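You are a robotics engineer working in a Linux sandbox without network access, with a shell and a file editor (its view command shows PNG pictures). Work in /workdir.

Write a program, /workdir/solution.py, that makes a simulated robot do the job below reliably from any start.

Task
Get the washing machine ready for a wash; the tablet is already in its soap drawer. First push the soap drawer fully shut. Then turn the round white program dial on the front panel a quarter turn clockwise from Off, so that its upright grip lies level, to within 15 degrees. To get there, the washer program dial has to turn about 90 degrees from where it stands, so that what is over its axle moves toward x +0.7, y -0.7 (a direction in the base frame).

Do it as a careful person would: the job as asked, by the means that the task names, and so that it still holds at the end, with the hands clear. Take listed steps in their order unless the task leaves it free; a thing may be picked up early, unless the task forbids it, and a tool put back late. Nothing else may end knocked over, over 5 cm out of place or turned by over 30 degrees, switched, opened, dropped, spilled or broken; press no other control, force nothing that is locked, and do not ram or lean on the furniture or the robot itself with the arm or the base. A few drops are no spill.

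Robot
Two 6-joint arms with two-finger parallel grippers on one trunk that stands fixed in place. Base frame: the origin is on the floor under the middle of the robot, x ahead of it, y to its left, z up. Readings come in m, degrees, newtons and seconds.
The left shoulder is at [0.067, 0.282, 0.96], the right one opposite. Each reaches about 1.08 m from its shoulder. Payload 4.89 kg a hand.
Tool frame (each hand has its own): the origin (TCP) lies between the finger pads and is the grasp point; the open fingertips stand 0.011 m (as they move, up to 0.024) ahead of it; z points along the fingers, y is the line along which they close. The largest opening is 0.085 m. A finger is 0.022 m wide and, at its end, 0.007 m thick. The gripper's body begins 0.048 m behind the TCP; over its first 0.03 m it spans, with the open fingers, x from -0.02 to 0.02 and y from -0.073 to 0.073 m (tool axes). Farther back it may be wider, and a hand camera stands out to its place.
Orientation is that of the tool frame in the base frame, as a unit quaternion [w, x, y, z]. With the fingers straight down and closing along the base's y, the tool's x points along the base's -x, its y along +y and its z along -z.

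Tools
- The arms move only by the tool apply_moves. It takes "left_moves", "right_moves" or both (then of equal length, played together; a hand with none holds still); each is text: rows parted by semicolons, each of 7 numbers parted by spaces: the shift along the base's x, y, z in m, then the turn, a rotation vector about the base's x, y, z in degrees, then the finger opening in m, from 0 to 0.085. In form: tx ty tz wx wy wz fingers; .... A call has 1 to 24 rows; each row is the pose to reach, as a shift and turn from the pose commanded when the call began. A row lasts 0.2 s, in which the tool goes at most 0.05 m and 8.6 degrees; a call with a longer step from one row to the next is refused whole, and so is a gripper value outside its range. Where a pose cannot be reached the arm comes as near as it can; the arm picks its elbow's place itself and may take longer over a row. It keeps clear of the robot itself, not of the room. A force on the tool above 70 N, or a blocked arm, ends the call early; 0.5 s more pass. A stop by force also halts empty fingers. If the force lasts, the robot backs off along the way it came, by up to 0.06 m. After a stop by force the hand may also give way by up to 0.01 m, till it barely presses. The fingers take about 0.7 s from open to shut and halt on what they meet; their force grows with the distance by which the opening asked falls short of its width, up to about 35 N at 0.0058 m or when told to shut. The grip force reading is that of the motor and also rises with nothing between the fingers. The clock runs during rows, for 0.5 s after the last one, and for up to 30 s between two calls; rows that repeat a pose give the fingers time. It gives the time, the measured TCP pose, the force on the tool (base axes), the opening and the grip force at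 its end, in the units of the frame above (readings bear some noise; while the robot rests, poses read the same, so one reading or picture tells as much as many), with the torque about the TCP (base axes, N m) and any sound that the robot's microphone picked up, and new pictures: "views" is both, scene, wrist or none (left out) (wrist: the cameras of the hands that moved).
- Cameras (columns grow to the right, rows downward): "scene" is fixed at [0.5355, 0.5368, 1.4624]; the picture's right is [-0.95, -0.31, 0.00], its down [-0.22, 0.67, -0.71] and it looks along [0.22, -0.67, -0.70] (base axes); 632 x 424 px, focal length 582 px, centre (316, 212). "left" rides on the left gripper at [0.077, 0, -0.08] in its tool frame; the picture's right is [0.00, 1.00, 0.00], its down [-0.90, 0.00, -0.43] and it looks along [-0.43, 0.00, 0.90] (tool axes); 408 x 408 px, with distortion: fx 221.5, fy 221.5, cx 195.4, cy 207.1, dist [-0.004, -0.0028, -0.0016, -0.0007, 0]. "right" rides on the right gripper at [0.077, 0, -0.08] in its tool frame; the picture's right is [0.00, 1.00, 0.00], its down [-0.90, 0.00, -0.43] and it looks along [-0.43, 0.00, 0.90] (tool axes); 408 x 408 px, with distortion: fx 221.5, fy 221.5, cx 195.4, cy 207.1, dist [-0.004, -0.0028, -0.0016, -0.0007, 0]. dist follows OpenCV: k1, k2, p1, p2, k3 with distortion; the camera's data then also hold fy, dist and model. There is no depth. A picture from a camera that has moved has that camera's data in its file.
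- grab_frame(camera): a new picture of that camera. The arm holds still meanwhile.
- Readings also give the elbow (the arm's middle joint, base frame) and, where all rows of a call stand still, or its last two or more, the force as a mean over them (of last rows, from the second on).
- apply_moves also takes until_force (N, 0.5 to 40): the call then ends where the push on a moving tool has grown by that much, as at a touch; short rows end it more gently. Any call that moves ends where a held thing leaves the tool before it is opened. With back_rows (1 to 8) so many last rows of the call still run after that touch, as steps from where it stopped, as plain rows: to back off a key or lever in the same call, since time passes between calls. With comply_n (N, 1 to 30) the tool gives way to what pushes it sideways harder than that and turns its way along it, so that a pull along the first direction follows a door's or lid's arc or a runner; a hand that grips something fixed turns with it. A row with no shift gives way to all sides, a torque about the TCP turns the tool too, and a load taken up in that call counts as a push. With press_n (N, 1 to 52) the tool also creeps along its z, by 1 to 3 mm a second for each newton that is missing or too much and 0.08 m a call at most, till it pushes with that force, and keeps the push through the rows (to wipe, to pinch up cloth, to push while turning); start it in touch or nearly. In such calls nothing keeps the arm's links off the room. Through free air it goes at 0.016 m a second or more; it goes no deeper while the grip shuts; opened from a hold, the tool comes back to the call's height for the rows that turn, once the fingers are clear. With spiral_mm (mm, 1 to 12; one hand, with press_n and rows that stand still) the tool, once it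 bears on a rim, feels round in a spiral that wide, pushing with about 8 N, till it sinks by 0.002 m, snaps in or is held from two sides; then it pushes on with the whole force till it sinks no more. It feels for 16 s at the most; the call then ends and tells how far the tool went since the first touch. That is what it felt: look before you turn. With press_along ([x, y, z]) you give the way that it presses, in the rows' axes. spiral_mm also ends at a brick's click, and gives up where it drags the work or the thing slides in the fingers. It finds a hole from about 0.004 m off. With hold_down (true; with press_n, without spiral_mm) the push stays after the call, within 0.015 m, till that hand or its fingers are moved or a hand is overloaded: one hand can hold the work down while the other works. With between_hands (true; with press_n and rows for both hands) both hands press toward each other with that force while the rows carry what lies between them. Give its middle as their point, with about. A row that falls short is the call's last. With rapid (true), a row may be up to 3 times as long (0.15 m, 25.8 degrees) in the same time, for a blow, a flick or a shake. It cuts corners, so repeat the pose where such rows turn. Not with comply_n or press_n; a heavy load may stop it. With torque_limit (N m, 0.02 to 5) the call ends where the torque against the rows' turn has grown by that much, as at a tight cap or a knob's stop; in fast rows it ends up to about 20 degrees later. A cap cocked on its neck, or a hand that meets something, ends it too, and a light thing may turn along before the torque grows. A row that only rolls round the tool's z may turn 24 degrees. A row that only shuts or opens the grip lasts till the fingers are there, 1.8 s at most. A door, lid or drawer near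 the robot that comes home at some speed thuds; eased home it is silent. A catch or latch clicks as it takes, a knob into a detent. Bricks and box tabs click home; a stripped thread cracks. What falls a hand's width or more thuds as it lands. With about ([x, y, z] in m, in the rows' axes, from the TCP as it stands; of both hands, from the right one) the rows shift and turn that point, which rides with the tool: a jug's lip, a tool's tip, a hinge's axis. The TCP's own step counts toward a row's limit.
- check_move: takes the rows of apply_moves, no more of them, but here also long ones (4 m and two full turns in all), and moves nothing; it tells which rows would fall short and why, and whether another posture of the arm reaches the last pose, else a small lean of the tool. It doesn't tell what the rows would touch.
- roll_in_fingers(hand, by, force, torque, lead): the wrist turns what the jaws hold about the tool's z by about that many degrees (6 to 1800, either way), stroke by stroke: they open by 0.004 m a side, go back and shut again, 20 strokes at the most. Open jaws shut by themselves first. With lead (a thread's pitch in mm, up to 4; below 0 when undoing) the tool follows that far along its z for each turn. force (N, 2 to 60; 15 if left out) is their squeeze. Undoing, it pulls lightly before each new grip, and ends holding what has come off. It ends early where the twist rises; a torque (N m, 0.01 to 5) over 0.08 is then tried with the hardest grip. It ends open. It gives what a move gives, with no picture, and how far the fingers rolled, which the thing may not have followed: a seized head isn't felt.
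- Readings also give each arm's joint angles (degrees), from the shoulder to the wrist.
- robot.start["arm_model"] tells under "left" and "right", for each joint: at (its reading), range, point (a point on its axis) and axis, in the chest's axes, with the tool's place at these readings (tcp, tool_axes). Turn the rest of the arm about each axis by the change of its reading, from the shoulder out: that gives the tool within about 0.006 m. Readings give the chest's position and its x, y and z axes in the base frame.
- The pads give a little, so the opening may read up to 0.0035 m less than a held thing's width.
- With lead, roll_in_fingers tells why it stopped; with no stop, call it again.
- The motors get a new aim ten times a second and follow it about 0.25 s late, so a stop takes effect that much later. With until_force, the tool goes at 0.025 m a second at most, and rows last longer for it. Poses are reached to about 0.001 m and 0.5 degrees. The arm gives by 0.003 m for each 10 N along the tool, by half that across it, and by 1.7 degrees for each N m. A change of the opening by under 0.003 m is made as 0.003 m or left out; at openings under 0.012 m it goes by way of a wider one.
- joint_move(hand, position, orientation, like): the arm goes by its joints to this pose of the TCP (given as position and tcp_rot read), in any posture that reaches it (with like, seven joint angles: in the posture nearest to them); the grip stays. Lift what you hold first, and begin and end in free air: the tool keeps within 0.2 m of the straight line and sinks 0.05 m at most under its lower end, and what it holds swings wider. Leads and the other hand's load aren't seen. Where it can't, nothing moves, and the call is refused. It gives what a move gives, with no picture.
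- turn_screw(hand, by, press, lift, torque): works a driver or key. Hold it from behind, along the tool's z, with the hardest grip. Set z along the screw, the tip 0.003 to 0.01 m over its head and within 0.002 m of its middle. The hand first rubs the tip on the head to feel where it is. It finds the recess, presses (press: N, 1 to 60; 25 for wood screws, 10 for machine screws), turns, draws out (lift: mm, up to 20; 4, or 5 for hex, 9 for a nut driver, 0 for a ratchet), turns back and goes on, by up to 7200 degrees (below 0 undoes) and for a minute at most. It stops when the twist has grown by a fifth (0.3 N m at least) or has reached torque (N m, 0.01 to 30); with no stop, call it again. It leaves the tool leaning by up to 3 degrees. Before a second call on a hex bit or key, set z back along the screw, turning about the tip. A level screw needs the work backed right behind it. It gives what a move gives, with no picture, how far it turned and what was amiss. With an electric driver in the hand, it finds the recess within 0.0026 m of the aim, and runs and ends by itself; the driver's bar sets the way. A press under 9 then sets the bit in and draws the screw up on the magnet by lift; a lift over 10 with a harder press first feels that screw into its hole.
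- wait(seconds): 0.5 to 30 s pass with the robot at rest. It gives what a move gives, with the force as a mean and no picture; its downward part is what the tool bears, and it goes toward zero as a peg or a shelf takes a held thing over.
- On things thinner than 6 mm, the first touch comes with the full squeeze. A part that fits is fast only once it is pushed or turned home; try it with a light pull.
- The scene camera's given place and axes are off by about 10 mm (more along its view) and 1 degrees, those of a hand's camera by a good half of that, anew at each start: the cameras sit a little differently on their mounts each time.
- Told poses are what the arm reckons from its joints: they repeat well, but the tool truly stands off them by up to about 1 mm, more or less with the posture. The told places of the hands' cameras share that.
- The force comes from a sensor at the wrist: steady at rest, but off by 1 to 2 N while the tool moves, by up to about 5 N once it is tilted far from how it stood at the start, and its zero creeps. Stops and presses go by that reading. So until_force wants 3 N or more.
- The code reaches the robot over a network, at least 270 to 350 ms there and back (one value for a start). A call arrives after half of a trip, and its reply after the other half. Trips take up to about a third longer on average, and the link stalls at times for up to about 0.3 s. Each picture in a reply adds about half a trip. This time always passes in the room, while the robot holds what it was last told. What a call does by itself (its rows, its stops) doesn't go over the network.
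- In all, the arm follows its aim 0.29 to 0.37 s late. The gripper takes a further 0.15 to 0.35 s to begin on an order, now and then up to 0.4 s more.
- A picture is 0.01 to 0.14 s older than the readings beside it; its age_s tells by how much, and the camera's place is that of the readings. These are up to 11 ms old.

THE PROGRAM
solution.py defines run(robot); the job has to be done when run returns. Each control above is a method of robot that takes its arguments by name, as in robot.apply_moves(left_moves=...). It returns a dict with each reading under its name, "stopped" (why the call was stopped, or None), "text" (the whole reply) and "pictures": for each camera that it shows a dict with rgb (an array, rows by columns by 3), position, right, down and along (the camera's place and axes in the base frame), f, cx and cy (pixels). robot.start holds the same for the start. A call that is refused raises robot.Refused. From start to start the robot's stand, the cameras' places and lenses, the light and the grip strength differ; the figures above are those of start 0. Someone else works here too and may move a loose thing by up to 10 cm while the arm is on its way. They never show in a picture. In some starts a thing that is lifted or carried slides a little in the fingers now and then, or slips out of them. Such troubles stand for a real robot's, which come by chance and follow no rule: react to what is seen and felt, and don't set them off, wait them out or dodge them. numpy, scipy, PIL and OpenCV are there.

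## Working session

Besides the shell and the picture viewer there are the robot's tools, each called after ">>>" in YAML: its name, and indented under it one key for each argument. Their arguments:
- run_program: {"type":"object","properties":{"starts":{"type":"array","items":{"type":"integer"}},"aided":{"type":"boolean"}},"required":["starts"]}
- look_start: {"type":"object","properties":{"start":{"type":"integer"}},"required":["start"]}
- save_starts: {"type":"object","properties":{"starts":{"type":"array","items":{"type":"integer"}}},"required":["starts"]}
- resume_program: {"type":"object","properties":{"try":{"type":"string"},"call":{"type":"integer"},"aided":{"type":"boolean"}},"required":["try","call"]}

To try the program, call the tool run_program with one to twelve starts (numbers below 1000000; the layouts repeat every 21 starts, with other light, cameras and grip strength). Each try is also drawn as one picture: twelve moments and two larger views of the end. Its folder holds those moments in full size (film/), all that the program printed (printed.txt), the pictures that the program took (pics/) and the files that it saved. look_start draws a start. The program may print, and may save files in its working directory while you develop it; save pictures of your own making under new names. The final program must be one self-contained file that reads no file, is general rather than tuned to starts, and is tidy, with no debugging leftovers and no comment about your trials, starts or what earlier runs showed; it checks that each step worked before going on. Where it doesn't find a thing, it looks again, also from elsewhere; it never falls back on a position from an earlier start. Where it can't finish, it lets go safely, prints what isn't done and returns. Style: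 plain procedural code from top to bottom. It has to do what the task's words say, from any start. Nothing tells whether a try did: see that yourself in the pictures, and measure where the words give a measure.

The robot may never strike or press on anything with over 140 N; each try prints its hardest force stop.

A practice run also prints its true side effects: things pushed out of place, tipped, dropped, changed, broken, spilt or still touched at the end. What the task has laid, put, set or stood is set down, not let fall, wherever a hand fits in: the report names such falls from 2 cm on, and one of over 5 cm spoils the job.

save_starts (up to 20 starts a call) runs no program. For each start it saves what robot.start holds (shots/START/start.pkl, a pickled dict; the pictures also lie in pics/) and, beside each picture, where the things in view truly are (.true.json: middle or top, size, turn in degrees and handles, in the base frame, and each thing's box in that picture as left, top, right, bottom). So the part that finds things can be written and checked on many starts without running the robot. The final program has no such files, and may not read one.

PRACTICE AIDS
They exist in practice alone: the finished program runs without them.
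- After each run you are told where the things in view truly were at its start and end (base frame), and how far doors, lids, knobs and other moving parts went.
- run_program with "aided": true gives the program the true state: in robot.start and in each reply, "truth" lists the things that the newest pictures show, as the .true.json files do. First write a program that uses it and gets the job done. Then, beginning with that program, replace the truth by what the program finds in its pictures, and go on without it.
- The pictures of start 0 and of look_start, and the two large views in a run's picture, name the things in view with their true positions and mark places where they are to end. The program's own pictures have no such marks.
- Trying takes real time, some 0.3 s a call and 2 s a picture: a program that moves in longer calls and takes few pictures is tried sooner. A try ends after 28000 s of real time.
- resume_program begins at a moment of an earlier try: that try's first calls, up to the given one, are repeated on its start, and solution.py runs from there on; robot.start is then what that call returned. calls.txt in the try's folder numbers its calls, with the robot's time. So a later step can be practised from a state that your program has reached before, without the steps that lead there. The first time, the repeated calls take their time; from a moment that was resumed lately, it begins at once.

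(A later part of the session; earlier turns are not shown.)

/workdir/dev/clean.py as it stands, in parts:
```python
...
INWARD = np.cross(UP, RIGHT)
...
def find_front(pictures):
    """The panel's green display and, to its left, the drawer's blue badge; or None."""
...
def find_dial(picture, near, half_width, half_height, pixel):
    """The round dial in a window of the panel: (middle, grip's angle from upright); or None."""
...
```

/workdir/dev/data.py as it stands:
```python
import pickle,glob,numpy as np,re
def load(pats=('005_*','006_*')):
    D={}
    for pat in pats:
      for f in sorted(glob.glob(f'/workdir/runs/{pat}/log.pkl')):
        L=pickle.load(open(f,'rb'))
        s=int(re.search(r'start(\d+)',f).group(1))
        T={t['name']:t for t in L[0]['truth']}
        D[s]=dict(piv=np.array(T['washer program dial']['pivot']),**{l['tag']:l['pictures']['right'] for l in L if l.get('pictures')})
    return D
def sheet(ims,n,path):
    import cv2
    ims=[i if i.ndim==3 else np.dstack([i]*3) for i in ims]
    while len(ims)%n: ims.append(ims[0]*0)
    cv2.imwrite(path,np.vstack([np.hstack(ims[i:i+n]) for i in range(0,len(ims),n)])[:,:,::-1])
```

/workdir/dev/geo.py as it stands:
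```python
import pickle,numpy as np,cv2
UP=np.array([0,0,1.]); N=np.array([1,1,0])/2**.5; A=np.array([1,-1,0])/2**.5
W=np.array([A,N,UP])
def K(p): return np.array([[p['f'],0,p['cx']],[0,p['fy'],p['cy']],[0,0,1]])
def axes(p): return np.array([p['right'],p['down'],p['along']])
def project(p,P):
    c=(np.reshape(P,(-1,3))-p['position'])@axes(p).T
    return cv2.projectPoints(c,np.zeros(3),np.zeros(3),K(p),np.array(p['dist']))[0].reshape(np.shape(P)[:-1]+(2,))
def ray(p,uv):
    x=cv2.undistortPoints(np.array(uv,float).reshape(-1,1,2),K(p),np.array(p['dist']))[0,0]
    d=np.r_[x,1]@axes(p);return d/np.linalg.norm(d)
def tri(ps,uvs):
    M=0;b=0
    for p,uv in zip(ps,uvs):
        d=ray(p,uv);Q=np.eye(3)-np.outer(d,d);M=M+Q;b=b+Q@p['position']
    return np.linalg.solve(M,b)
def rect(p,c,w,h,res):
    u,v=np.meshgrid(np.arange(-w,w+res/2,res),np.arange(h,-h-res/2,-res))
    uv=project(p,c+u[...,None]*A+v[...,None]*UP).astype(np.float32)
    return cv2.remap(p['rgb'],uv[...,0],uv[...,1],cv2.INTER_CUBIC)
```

View /workdir/runs/007_start102/film.png

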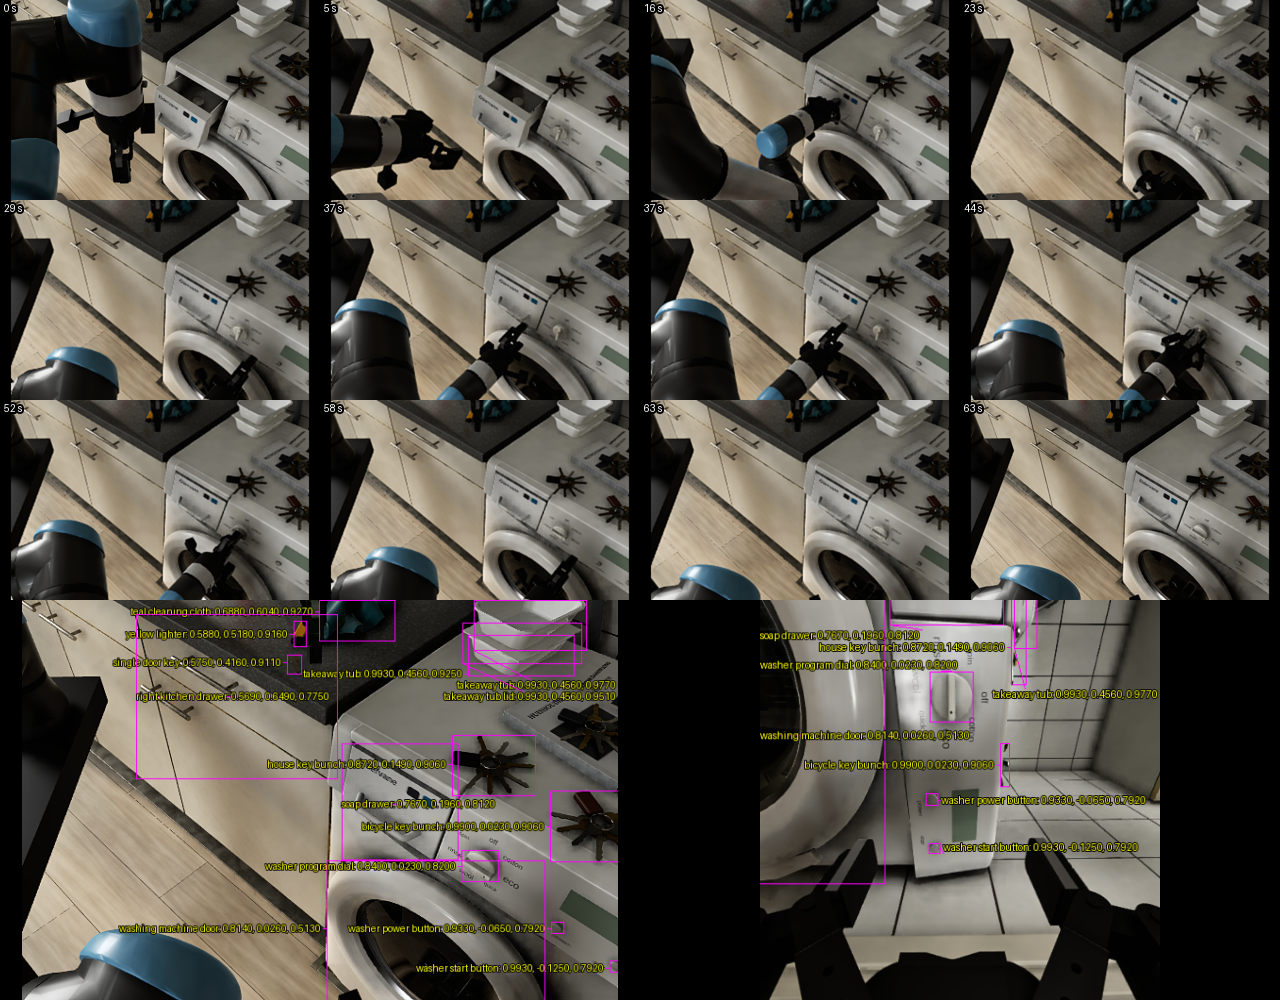

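```bash
cd /workdir/dev; cat > t5.py <<'E'
import sys,glob,pickle,numpy as np; import clean as S
from geo import W,N,A,UP
from data import sheet
np.set_printoptions(precision=1,suppress=True,linewidth=200)
SC=[]; old=S.barred_circle
def spy(*a):
    r=old(*a); SC.append(r[0]); return r
S.barred_circle=spy
PIV=np.array([[.775,.029,.82],[.881,.064,.82],[.846,.029,.82]]);ims=[]
for f in sorted(glob.glob('/workdir/runs/007*/ulog.pkl')):
    L=pickle.load(open(f,'rb')); P=[l['pictures']['right'] for l in L if l.get('pictures')]
    piv=PIV[np.argmin(np.linalg.norm(PIV-.04*N-L[14]['right_position'],axis=1))]
    SC.clear()
    d,b=S.find_front(P[2:4])
    r=S.find_dial(P[4],(d+b)/2-.02*UP-.025*N,.1,.07,.001)
    for p in P[5:]: S.find_dial(p,r[0],.06,.06,.0005)
    print(f[14:26],'push end',W@(L[3]['right_position']-piv)*1000,'gap %.1f'%((d-b)@N*1000),'rough',W@(r[0]-piv)*1000,'grip',W@(L[14]['right_position']-piv)*1000,np.round(np.array(SC)*100),'end',W@(L[-1]['right_position']-piv)*1000)
    ims+=[p['rgb'][:260] for p in P[4:8]]
sheet(ims[:16],4,'a.png')
E
python3 t5.py
```

```text
007_start101 push end [-160.7  -14.9   26.1] gap -5.1 rough [ -0.3 -16.5   2.6] grip [ -0.5 -38.7  -0.8] [50. 66. 64. 65. 63.] end [  77.2 -202.1   -1.3]
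007_start102 push end [-160.4  -16.5   14. ] gap -2.5 rough [  1.2 -10.7  -3.5] grip [  1.5 -39.1  -1.1] [45. 60. 67. 51. 60.] end [  78.4 -196.1   -1.7]
007_start103 push end [-155.8  -16.8   17.1] gap -6.3 rough [  5.8 -24.7  -7.5] grip [  1.1 -39.2  -1.5] [38. 55. 74. 63. 56.] end [  77.9 -209.1   -1.8]
007_start104 push end [-168.4  -15.4   22.1] gap 3.9 rough [ -5.5 -10.1  -0.7] grip [  0.4 -38.8  -0.2] [54. 63. 71. 55. 60.] end [  77.9 -194.9   -0.8]
007_start105 push end [-158.7  -14.9   24.6] gap -1.5 rough [  3.3 -17.4   1.7] grip [  0.6 -38.5  -0.1] [53. 64. 66. 66. 61.] end [  78.  -203.2   -1.4]
007_start106 push end [-158.1  -14.8   23. ] gap -7.2 rough [  0.6 -13.3   3. ] grip [ -0.1 -37.8  -1. ] [58. 56. 59. 56. 54.] end [  75.7 -197.2   -1.2]
```

View /workdir/dev/a.png

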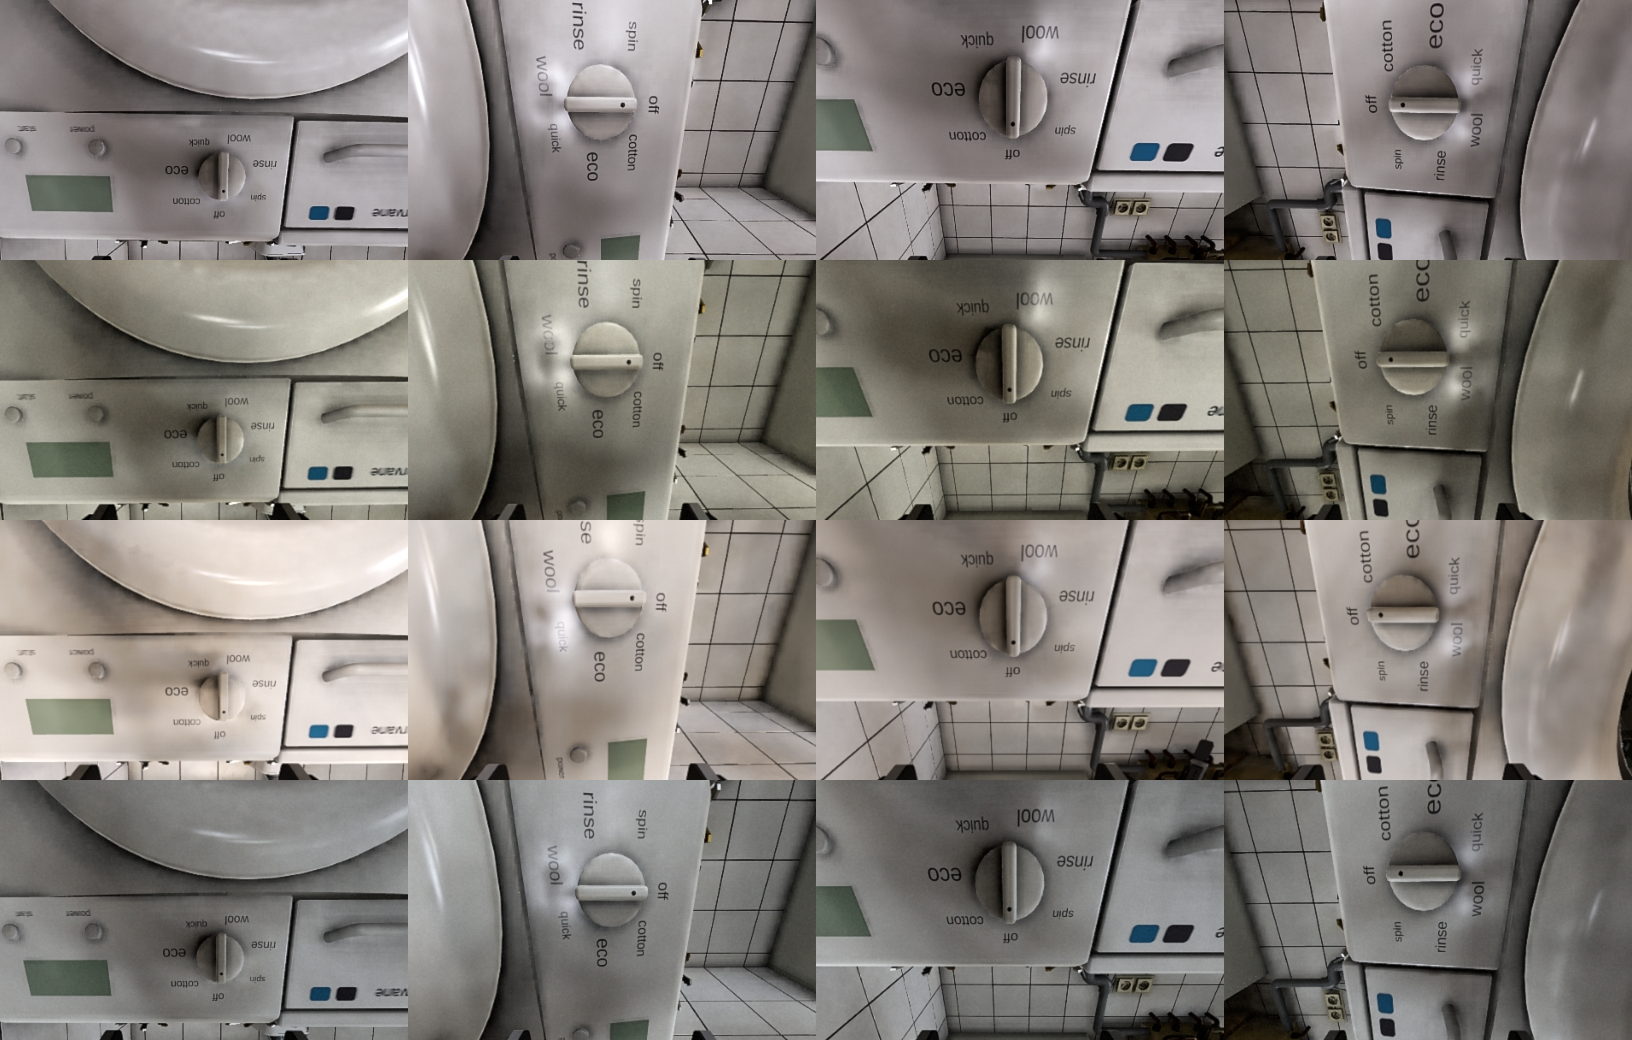

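```bash
cd /workdir && cat dev/clean.py && echo ------- && cat dev/logwrap.py && ls
```

```text
"""Push a washer's soap drawer shut, then turn its program dial a quarter turn clockwise.

The right hand does the work, guided by its own camera. The green display marks the
front panel and the blue badge marks the drawer; the dial is sought between the two.
Lengths are in metres. Angles are in degrees, clockwise as seen from before the washer.
"""
import cv2
import numpy as np
from scipy.ndimage import gaussian_filter1d
from scipy.optimize import least_squares
from scipy.spatial.transform import Rotation

# The washer's axes follow from the way that the task says the dial's top moves.
UP = np.array([0.0, 0.0, 1.0])
RIGHT = np.array([1.0, -1.0, 0.0]) / np.sqrt(2.0)
INWARD = np.cross(UP, RIGHT)
STILL = np.zeros(3)

# The hand.
CAMERA_IN_TOOL = np.array([0.077, 0.0, -0.08])
FINGERTIP = 0.024
WIDE, STRADDLE, SHUT = 0.085, 0.028, 0.0
MOST_ROWS = 23

# Where to look for the washer from, high before the robot: (two places, pitch, yaw).
LOOKOUTS = [
    (([0.55, -0.25, 1.00], [0.52, -0.12, 1.00]), 45.0, 0.0),
    (([0.56, -0.06, 0.98], [0.60, -0.19, 0.98]), 35.0, 0.0),
    (([0.55, -0.22, 1.10], [0.52, -0.08, 1.10]), 50.0, -20.0),
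    (([0.55, -0.08, 1.06], [0.58, -0.20, 1.06]), 50.0, 15.0),
]

# The drawer.
BADGE_TO_BARE_FRONT = -0.05 * RIGHT - 0.022 * UP
PUSH_PITCH = 15.0
PUSH_FORCES = (15.0, 22.0, 30.0)
FLUSH_WITHIN = 0.012

# The dial.
DIAL_RADII = np.arange(0.018, 0.0305, 0.001)
DIAL_STANDS_OUT = 0.025
DIAL_VIEW_DISTANCE = 0.165
TOUCH_FORCE = 5.0
GRIP_WIDTHS = (0.004, 0.016)
GOAL_ANGLE = 90.0
GOAL_WITHIN = 6.0
TWIST_LIMIT = 1.0
ATTEMPTS = 3


# ---------------------------------------------------------------- moving

def tool_pose(reading):
    """The right hand's position and orientation in a reading."""
    w, x, y, z = reading["right_tcp_rot"]
    return np.array(reading["right_position"]), Rotation.from_quat([x, y, z, w])


def facing(pitch=0.0, roll=0.0, yaw=0.0):
    """Fingers toward the washer with the camera below, then tipped down, rolled and panned."""
    level = Rotation.from_matrix(np.column_stack([-UP, -RIGHT, INWARD]))
    return (Rotation.from_euler("z", yaw, degrees=True) * level
            * Rotation.from_euler("YZ", [pitch, roll], degrees=True))


def move_by(robot, opening, shift=STILL, turn=STILL, step=0.03, rest=1, **options):
    """Shift and turn the hand in even rows, then let it settle for some more."""
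    count = max(np.linalg.norm(shift) / step, np.linalg.norm(turn) / 8.0, 1.0)
    count = min(int(np.ceil(count)), MOST_ROWS)
    parts = [(i + 1) / count for i in range(count)] + [1.0] * rest
    rows = [" ".join(f"{value:.5f}" for value in (*shift * part, *turn * part, opening))
            for part in parts]
    return robot.apply_moves(right_moves=";".join(rows), **options)


def move_to(robot, now, position, orientation, opening, **options):
    """Take the hand to a pose through free air, and make sure that it got there."""
    for _ in range(2):
        here, turned = tool_pose(now)
        turn = (orientation * turned.inv()).as_rotvec(degrees=True)
        now = move_by(robot, opening, position - here, turn, **options)
        if now["stopped"]:
            raise RuntimeError(f"the arm was stopped on its way ({now['stopped']})")
        here, turned = tool_pose(now)
        askew = np.degrees((orientation * turned.inv()).magnitude())
        if np.linalg.norm(position - here) < 0.004 and askew < 2.0:
            return now
    raise RuntimeError("the arm did not reach its pose")


def look_from(robot, now, position, orientation):
    """Go to a pose and take a picture with the hand's camera."""
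    now = move_to(robot, now, position, orientation, WIDE, views="wrist")
    return now, now["pictures"]["right"]


# ---------------------------------------------------------------- seeing

def face_on(picture, centre, half_width, half_height, pixel):
    """Redraw a picture, upright and to scale, on a plane that faces as the washer does.

    Returns the logarithm of the colours and the place in the room of each pixel.
    """
    across, above = np.meshgrid(np.arange(-half_width, half_width, pixel),
                                np.arange(half_height, -half_height, -pixel))
    places = centre + across[..., None] * RIGHT + above[..., None] * UP
    axes = np.array([picture["right"], picture["down"], picture["along"]])
    local = (places - picture["position"]) @ axes.T
    depth = np.maximum(local[..., 2], 1e-3)
    x, y = np.clip(local[..., 0] / depth, -2, 2), np.clip(local[..., 1] / depth, -2, 2)
    k1, k2, p1, p2, k3 = picture.get("dist", np.zeros(5))
    r2 = x * x + y * y
    radial = 1 + r2 * (k1 + r2 * (k2 + r2 * k3))
    columns = picture["cx"] + picture["f"] * (x * radial + 2 * p1 * x * y + p2 * (r2 + 2 * x * x))
    rows = picture["cy"] + picture.get("fy", picture["f"]) * (
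        y * radial + p1 * (r2 + 2 * y * y) + 2 * p2 * x * y)
    image = cv2.remap(np.ascontiguousarray(picture["rgb"]), columns.astype(np.float32),
                      rows.astype(np.float32), cv2.INTER_CUBIC)
    return np.log(image.astype(np.float32) + 10.0), places


def blur(image, sigma):
    return cv2.GaussianBlur(image, (0, 0), sigma)


def grown(mask, pixels):
    return cv2.dilate(mask.astype(np.uint8), np.ones((2 * pixels + 1,) * 2, np.uint8)) > 0


def colour_patches(picture, tint_weights, least_tint):
    """Tinted rectangles on a light ground, each as (ray, width, height) at unit depth."""
    distance, pixel = 0.5, 0.002
    eye = picture["position"]
    image, places = face_on(picture, eye + distance * INWARD - 0.15 * UP, 0.6, 0.35, pixel)
    image = blur(image, 1.0)
    light = image.mean(axis=2)
    white = np.percentile(light, 90)
    tint = image @ np.float32(tint_weights)
    tint -= np.median(tint[light > white - 0.5])
    count, labels, stats, _ = cv2.connectedComponentsWithStats((tint > least_tint).astype(np.uint8))
    patches = []
    for label in range(1, count):
        left, top, width, height, area = stats[label]
        if area < 12:
            continue
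        box = np.s_[max(top - 8, 0):top + height + 8, max(left - 8, 0):left + width + 8]
        core = labels[box] == label
        ground = grown(core, 6) & ~grown(core, 2)
        if not ground.any() or np.percentile(light[box][ground], 35) < white - 0.9:
            continue
        inner, outer = np.percentile(tint[box][core], 75), np.median(tint[box][ground])
        if inner - outer < least_tint:
            continue
        patch = grown(core, 2) & (tint[box] > (inner + outer) / 2)
        rows, columns = np.nonzero(patch)
        width, height = np.sqrt(12) * columns.std(), np.sqrt(12) * rows.std()
        if patch.sum() > 0.85 * width * height:
            ray = (places[box][patch].mean(axis=0) - eye) / distance
            patches.append((ray, width * pixel / distance, height * pixel / distance))
    return patches


def locate_patches(pictures, tint_weights, least_tint, widths, heights):
    """Where the patches of a given tint and size are that both pictures show."""
    eyes = [picture["position"] for picture in pictures]
    first, second = (colour_patches(picture, tint_weights, least_tint) for picture in pictures)
    found = []
    for one in first:
        for other in second:
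            rays = np.column_stack([one[0], -other[0]])
            depths = np.linalg.lstsq(rays, eyes[1] - eyes[0], rcond=None)[0]
            ends = [eye + depth * patch[0] for eye, depth, patch in zip(eyes, depths, (one, other))]
            sized = all(widths[0] < depth * patch[1] < widths[1]
                        and heights[0] < depth * patch[2] < heights[1]
                        for depth, patch in zip(depths, (one, other)))
            if sized and np.linalg.norm(ends[0] - ends[1]) < 0.012:
                found.append(np.mean(ends, axis=0))
    return found


def find_front(pictures):
    """The panel's green display and, to its left, the drawer's blue badge; or None."""
    displays = locate_patches(pictures, (-0.5, 1.0, -0.5), 0.07, (0.05, 0.14), (0.02, 0.07))
    badges = locate_patches(pictures, (-1.0, 0.0, 1.0), 0.25, (0.01, 0.04), (0.008, 0.035))
    for display in displays:
        for badge in badges:
            apart = display - badge
            if 0.15 < apart @ RIGHT < 0.45 and abs(apart @ UP) < 0.07 and -0.04 < apart @ INWARD < 0.25:
                return display, badge
    return None


def edge_directions(grey, sigma):
    """Each pixel's gradient as a complex number of twice its angle, at most 1 long."""
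    fine = blur(grey, sigma) - blur(grey, 3 * sigma)
    slope = cv2.Sobel(fine, cv2.CV_32F, 1, 0) + 1j * cv2.Sobel(fine, cv2.CV_32F, 0, 1)
    return slope ** 2 / (np.abs(slope) ** 2 + (2 * np.median(np.abs(slope))) ** 2 + 1e-9)


def weighted_sum(field, weights):
    """Around each pixel, the sum of a real field under a kernel of weights."""
    return cv2.filter2D(np.float32(field), -1, np.float32(weights), borderType=cv2.BORDER_CONSTANT)


def barred_circle(edges, pixel):
    """The circle of a dial's size that best has both a rim and a straight bar across it.

    Returns its score, its centre (column + row j), its radius and the bar's angle from upright.
    """
    circles = []
    for radius in DIAL_RADII / pixel:
        span = np.arange(-int(radius) - 3, int(radius) + 4)
        offsets = span[None, :] + 1j * span[:, None]
        ring = np.exp(-0.5 * (np.abs(offsets) - radius) ** 2) * np.exp(2j * np.angle(offsets))
        ring /= np.abs(ring).sum()
        inside = np.abs(offsets) < 0.7 * radius
        inside = inside / inside.sum()
        rim = weighted_sum(edges.real, ring.real) + weighted_sum(edges.imag, ring.imag)
        bar = weighted_sum(edges.real, inside) + 1j * weighted_sum(edges.imag, inside)
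        score = rim * np.minimum(np.abs(bar) / 0.35, 1.0)
        row, column = np.unravel_index(score.argmax(), score.shape)
        circles.append((score[row, column], column + 1j * row, radius,
                        np.degrees(np.angle(bar[row, column])) / 2))
    return max(circles, key=lambda circle: circle[0])


def centre_on_rim(grey, centre, radius, angle):
    """Refine the dial's centre on the sharpest edges of its rim, away from the grip's ends."""
    bearings = np.radians(np.r_[-60:60, 120:240] + angle)
    radii = radius + np.arange(-5.0, 5.1, 0.25)
    points = centre + np.exp(1j * bearings)[:, None] * radii
    polar = cv2.remap(grey, np.float32(points.real), np.float32(points.imag), cv2.INTER_CUBIC,
                      borderMode=cv2.BORDER_REPLICATE)
    sectors = polar.reshape(-1, 8, len(radii)).mean(axis=1)
    bearings = bearings.reshape(-1, 8).mean(axis=1)
    slopes = np.gradient(gaussian_filter1d(sectors, 3.0, axis=1, mode="nearest"), axis=1)
    reach = radii[np.abs(slopes - np.median(slopes, axis=1, keepdims=True)).argmax(axis=1)]
    terms = np.column_stack([np.cos(bearings), np.sin(bearings), np.ones(len(bearings))])
    fit = least_squares(lambda v: terms @ v - reach, [0.0, 0.0, radius], loss="cauchy", f_scale=0.5)
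    return centre + fit.x[0] + 1j * fit.x[1]


def centre_on_dot(grey, centre, radius, angle):
    """Slide the dial's centre onto the grip's middle line, which its dark dot marks."""
    smooth = blur(grey, radius / 24)
    xx, yy, xy = (cv2.Sobel(smooth, cv2.CV_32F, *order) for order in ((2, 0), (0, 2), (1, 1)))
    spots = (xx + yy) / 2 - np.hypot((xx - yy) / 2, xy)
    rows, columns = np.indices(grey.shape)
    across = radius * np.exp(1j * np.radians(angle))
    on_grip = (columns + 1j * rows - centre) / across
    spots *= (np.abs(on_grip.real) < 0.2) & (np.abs(np.abs(on_grip.imag) - 0.6) < 0.22)
    if spots.max() < 0.08:
        return centre
    near_dot = np.abs(on_grip - on_grip.flat[spots.argmax()]) < 0.15
    weights = np.maximum(spots - spots.max() / 2, 0.0) * near_dot
    return centre + across * np.average(on_grip.real, weights=weights)


def find_dial(picture, near, half_width, half_height, pixel):
    """The round dial in a window of the panel: (middle, grip's angle from upright); or None."""
    image, places = face_on(picture, near, half_width, half_height, pixel)
    grey = image.mean(axis=2)
    score, centre, radius, angle = barred_circle(edge_directions(grey, 1.5), pixel)
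    if score < 0.22:
        return None
    centre = centre_on_rim(grey, centre, radius, angle)
    centre = centre_on_dot(grey, centre, radius, angle)
    middle = places[0, 0] + pixel * (centre.real * RIGHT - centre.imag * UP)
    return middle, (angle + 45.0) % 180.0 - 45.0


# ---------------------------------------------------------------- the drawer

def survey(robot, now, lookouts):
    """Look from one pair of places after another until the display and the badge are found."""
    for places, pitch, yaw in lookouts:
        pictures = []
        for place in places:
            now, picture = look_from(robot, now, np.array(place), facing(pitch, yaw=yaw))
            pictures.append(picture)
        front = find_front(pictures)
        if front is not None:
            return now, *front
    raise RuntimeError("the washer's panel and soap drawer were not found")


def lookouts_before(display, badge):
    """Pairs of places from which the drawer and the panel are seen together from near by."""
    middle = (display + badge) / 2
    middle += ((display - middle) @ INWARD) * INWARD - 0.02 * RIGHT
    return [([middle + side * RIGHT - back * INWARD + rise * UP for side in (-0.065, 0.065)], pitch, 0.0)
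            for back, rise, pitch in ((0.26, 0.075, 30.0), (0.28, 0.14, 40.0), (0.25, 0.03, 22.0))]


def shut_drawer(robot, now, display, badge):
    """Ease the drawer home with the shut fingertips, till it is felt to be home and looks flush."""
    pushing = facing(PUSH_PITCH)
    run_up, last_end = 0.065, np.inf
    for force in PUSH_FORCES:
        on_front = badge + BADGE_TO_BARE_FRONT - pushing.apply([0.0, 0.0, FINGERTIP])
        now = move_to(robot, now, on_front - run_up * INWARD, pushing, SHUT)
        stroke = run_up + (display - badge) @ INWARD + 0.035
        now = move_by(robot, SHUT, stroke * INWARD, step=0.01, until_force=force)
        end = tool_pose(now)[0] @ INWARD
        clicked = "click" in str(now.get("heard"))
        home = now["stopped"] and (clicked or abs(end - last_end) < 0.003)
        last_end = end

        now = move_by(robot, SHUT, -0.08 * INWARD)
        now, display, badge = survey(robot, now, lookouts_before(display, badge))
        if home and (display - badge) @ INWARD < FLUSH_WITHIN:
            return now, display, badge
    raise RuntimeError("the soap drawer did not go fully home")


# ---------------------------------------------------------------- the dial

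def look_at(robot, now, eye, orientation):
    """Take a picture with the camera itself at a given place."""
    return look_from(robot, now, eye - orientation.apply(CAMERA_IN_TOOL), orientation)


def seek_dial(robot, now, display, badge):
    """Roughly where the dial is, on the panel between the drawer and the display."""
    middle = (display + badge) / 2 - 0.02 * UP - DIAL_STANDS_OUT * INWARD
    for side, back, rise in ((0.0, 0.22, 0.0), (-0.04, 0.19, -0.02), (0.03, 0.25, 0.04)):
        eye = middle + side * RIGHT - back * INWARD + rise * UP
        now, picture = look_at(robot, now, eye, facing(pitch=20.0))
        seen = find_dial(picture, middle, 0.1, 0.07, 0.001)
        if seen is not None:
            return now, seen[0]
    raise RuntimeError("the program dial was not found")


def sight_dial(robot, now, dial, roll, distance=DIAL_VIEW_DISTANCE):
    """Look straight down the dial's axle with the hand rolled by some angle."""
    now, picture = look_at(robot, now, dial - distance * INWARD, facing(roll=roll))
    return now, find_dial(picture, dial, 0.06, 0.06, 0.0005)


def measure_dial(robot, now, dial):
    """The dial's exact middle and its grip's angle.

    The camera's mounting error rolls with the hand while the dial stays where it is,
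    so sightings at several rolls tell the two apart.
    """
    for distance, rolls in ((DIAL_VIEW_DISTANCE, (90, 0, -90)), (0.19, (-100, -20, 60)),
                            (0.15, (80, -10, -80))):
        terms, offsets, angles = [], [], []
        for roll in rolls:
            now, seen = sight_dial(robot, now, dial, roll, distance)
            if seen is not None:
                terms.append([1.0, np.exp(-1j * np.radians(roll))])
                offsets.append((seen[0] - dial) @ (RIGHT + 1j * UP))
                angles.append(seen[1])
        if len(offsets) == len(rolls):
            fit = np.linalg.lstsq(terms, offsets, rcond=None)[0]
            if np.abs(terms @ fit - offsets).max() < 0.002:
                return now, dial + fit[0].real * RIGHT + fit[0].imag * UP, np.median(angles)
    raise RuntimeError("the program dial could not be measured")


def twist_dial(robot, now, dial, angle):
    """Straddle the grip, feel for the dial's face, pinch the grip, turn it level and draw back."""
    run_up = 0.045
    now = move_to(robot, now, dial - (FINGERTIP + run_up) * INWARD, facing(roll=angle), STRADDLE)
    now = move_by(robot, STRADDLE, (run_up + 0.04) * INWARD, step=0.004, until_force=TOUCH_FORCE)
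    if now["stopped"]:
        move_by(robot, STRADDLE, -0.003 * INWARD)
        now = move_by(robot, SHUT, rest=3)
        if GRIP_WIDTHS[0] < now["right_finger_gap"] < GRIP_WIDTHS[1]:
            move_by(robot, SHUT, turn=(GOAL_ANGLE - angle) * INWARD, torque_limit=TWIST_LIMIT)
        move_by(robot, STRADDLE, rest=3)
    return move_by(robot, STRADDLE, -0.06 * INWARD)


def read_dial(robot, now, dial):
    """The grip's angle as the camera now sees it."""
    for roll in (GOAL_ANGLE, 0.0, -60.0):
        now, seen = sight_dial(robot, now, dial, roll)
        if seen is not None:
            return now, seen[1]
    raise RuntimeError("the program dial could not be seen after the turn")


def set_dial(robot, now, display, badge):
    """Turn the dial till its grip is seen to lie level."""
    now, dial = seek_dial(robot, now, display, badge)
    for _ in range(ATTEMPTS):
        now, dial, angle = measure_dial(robot, now, dial)
        now = twist_dial(robot, now, dial, angle)
        now, angle = read_dial(robot, now, dial)
        if abs(angle - GOAL_ANGLE) < GOAL_WITHIN:
            return angle
    raise RuntimeError(f"the program dial stays at {angle:.0f} degrees from upright")


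# ---------------------------------------------------------------- the job

def stand_clear(robot):
    """Let go of whatever the fingers hold and draw the hand straight back from the washer."""
    opening = min(max(robot.wait(seconds=0.5)["right_finger_gap"], STRADDLE), WIDE)
    move_by(robot, opening, rest=2)
    move_by(robot, opening, -0.1 * INWARD)


def run(robot):
    undone = ["shutting the soap drawer", "turning the program dial"]
    try:
        now, display, badge = survey(robot, robot.start, LOOKOUTS)
        now, display, badge = shut_drawer(robot, now, display, badge)
        undone.pop(0)
        angle = set_dial(robot, now, display, badge)
        print(f"Done: the soap drawer is shut and the dial's grip is {angle:.0f} degrees from upright.")
    except (RuntimeError, robot.Refused) as trouble:
        print(f"Not done: {' and '.join(undone)}; {trouble}.")
    try:
        stand_clear(robot)
    except robot.Refused as trouble:
        print(f"Not done: drawing the hand clear; {trouble}.")
-------


_run = run
class _Spy:
    def __init__(s, robot): s.r = robot; s.start = robot.start; s.Refused = robot.Refused; s.log = []; s.f = np.zeros(3)
    def wait(s, **k): return s.r.wait(**k)
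    def apply_moves(s, **k):
        r = s.r.apply_moves(**k); Wm = np.array([RIGHT, INWARD, UP])
        f = Wm @ r['right_wrist_force']
        s.log.append(dict(r))
        if 'views' not in k and 0.005 < r['right_finger_gap'] < 0.012 or r['stopped']:
            print(len(s.log), r['t'], 'stop' if r['stopped'] else '', r.get('heard'), 'dF', np.round(f - s.f, 1), r['right_finger_gap'])
        elif 'views' not in k: s.f = f
        return r
def run(robot):
    import pickle
    spy = _Spy(robot); _run(spy); pickle.dump(spy.log, open('ulog.pkl', 'wb'))
dev
pics
runs
shots
solution.py
start0
```

```bash
cd /workdir && cat > dev/inject.py <<'EOF'


_run = run
_find_front, _find_dial, _twist, _survey = find_front, find_dial, twist_dial, survey
_state = dict(front=0, dial=0, twist=0, push=0)

def find_front(pictures):
    _state['front'] += 1
    got = _find_front(pictures)
    n = _state['front']
    print('front', n, None if got is None else (np.round(got[0], 3), np.round(got[1], 3), round((got[0]-got[1]) @ INWARD, 4)))
    if n in (1, 2, 3, 5, 6):
        return None
    return got

def find_dial(picture, near, hw, hh, pixel):
    _state['dial'] += 1
    n = _state['dial']
    got = _find_dial(picture, near, hw, hh, pixel)
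    print('dial', n, None if got is None else (np.round(got[0], 4), round(got[1], 1)))
    if n in (1, 2, 4, 7, 13, 14):
        return None
    return got

def twist_dial(robot, now, dial, angle):
    global GOAL_ANGLE
    _state['twist'] += 1
    if _state['twist'] == 1:
        GOAL_ANGLE = 50.0
    now = _twist(robot, now, dial, angle)
    GOAL_ANGLE = 90.0
    return now

class _Spy:
    def __init__(s, robot): s.r = robot; s.start = robot.start; s.Refused = robot.Refused; s.n = 0
    def wait(s, **k): return s.r.wait(**k)
    def apply_moves(s, **k):
        r = dict(s.r.apply_moves(**k)); s.n += 1
        if r['stopped'] or r.get('heard'):
            print(s.n, r['t'], r['stopped'], r.get('heard'), np.round(r['right_wrist_force'], 1))
        if k.get('until_force') == 15.0:
            r['heard'] = None
        return r
def run(robot):
    _run(_Spy(robot))
EOF
cat dev/clean.py dev/inject.py > solution.py
```

```text
(no output)
```

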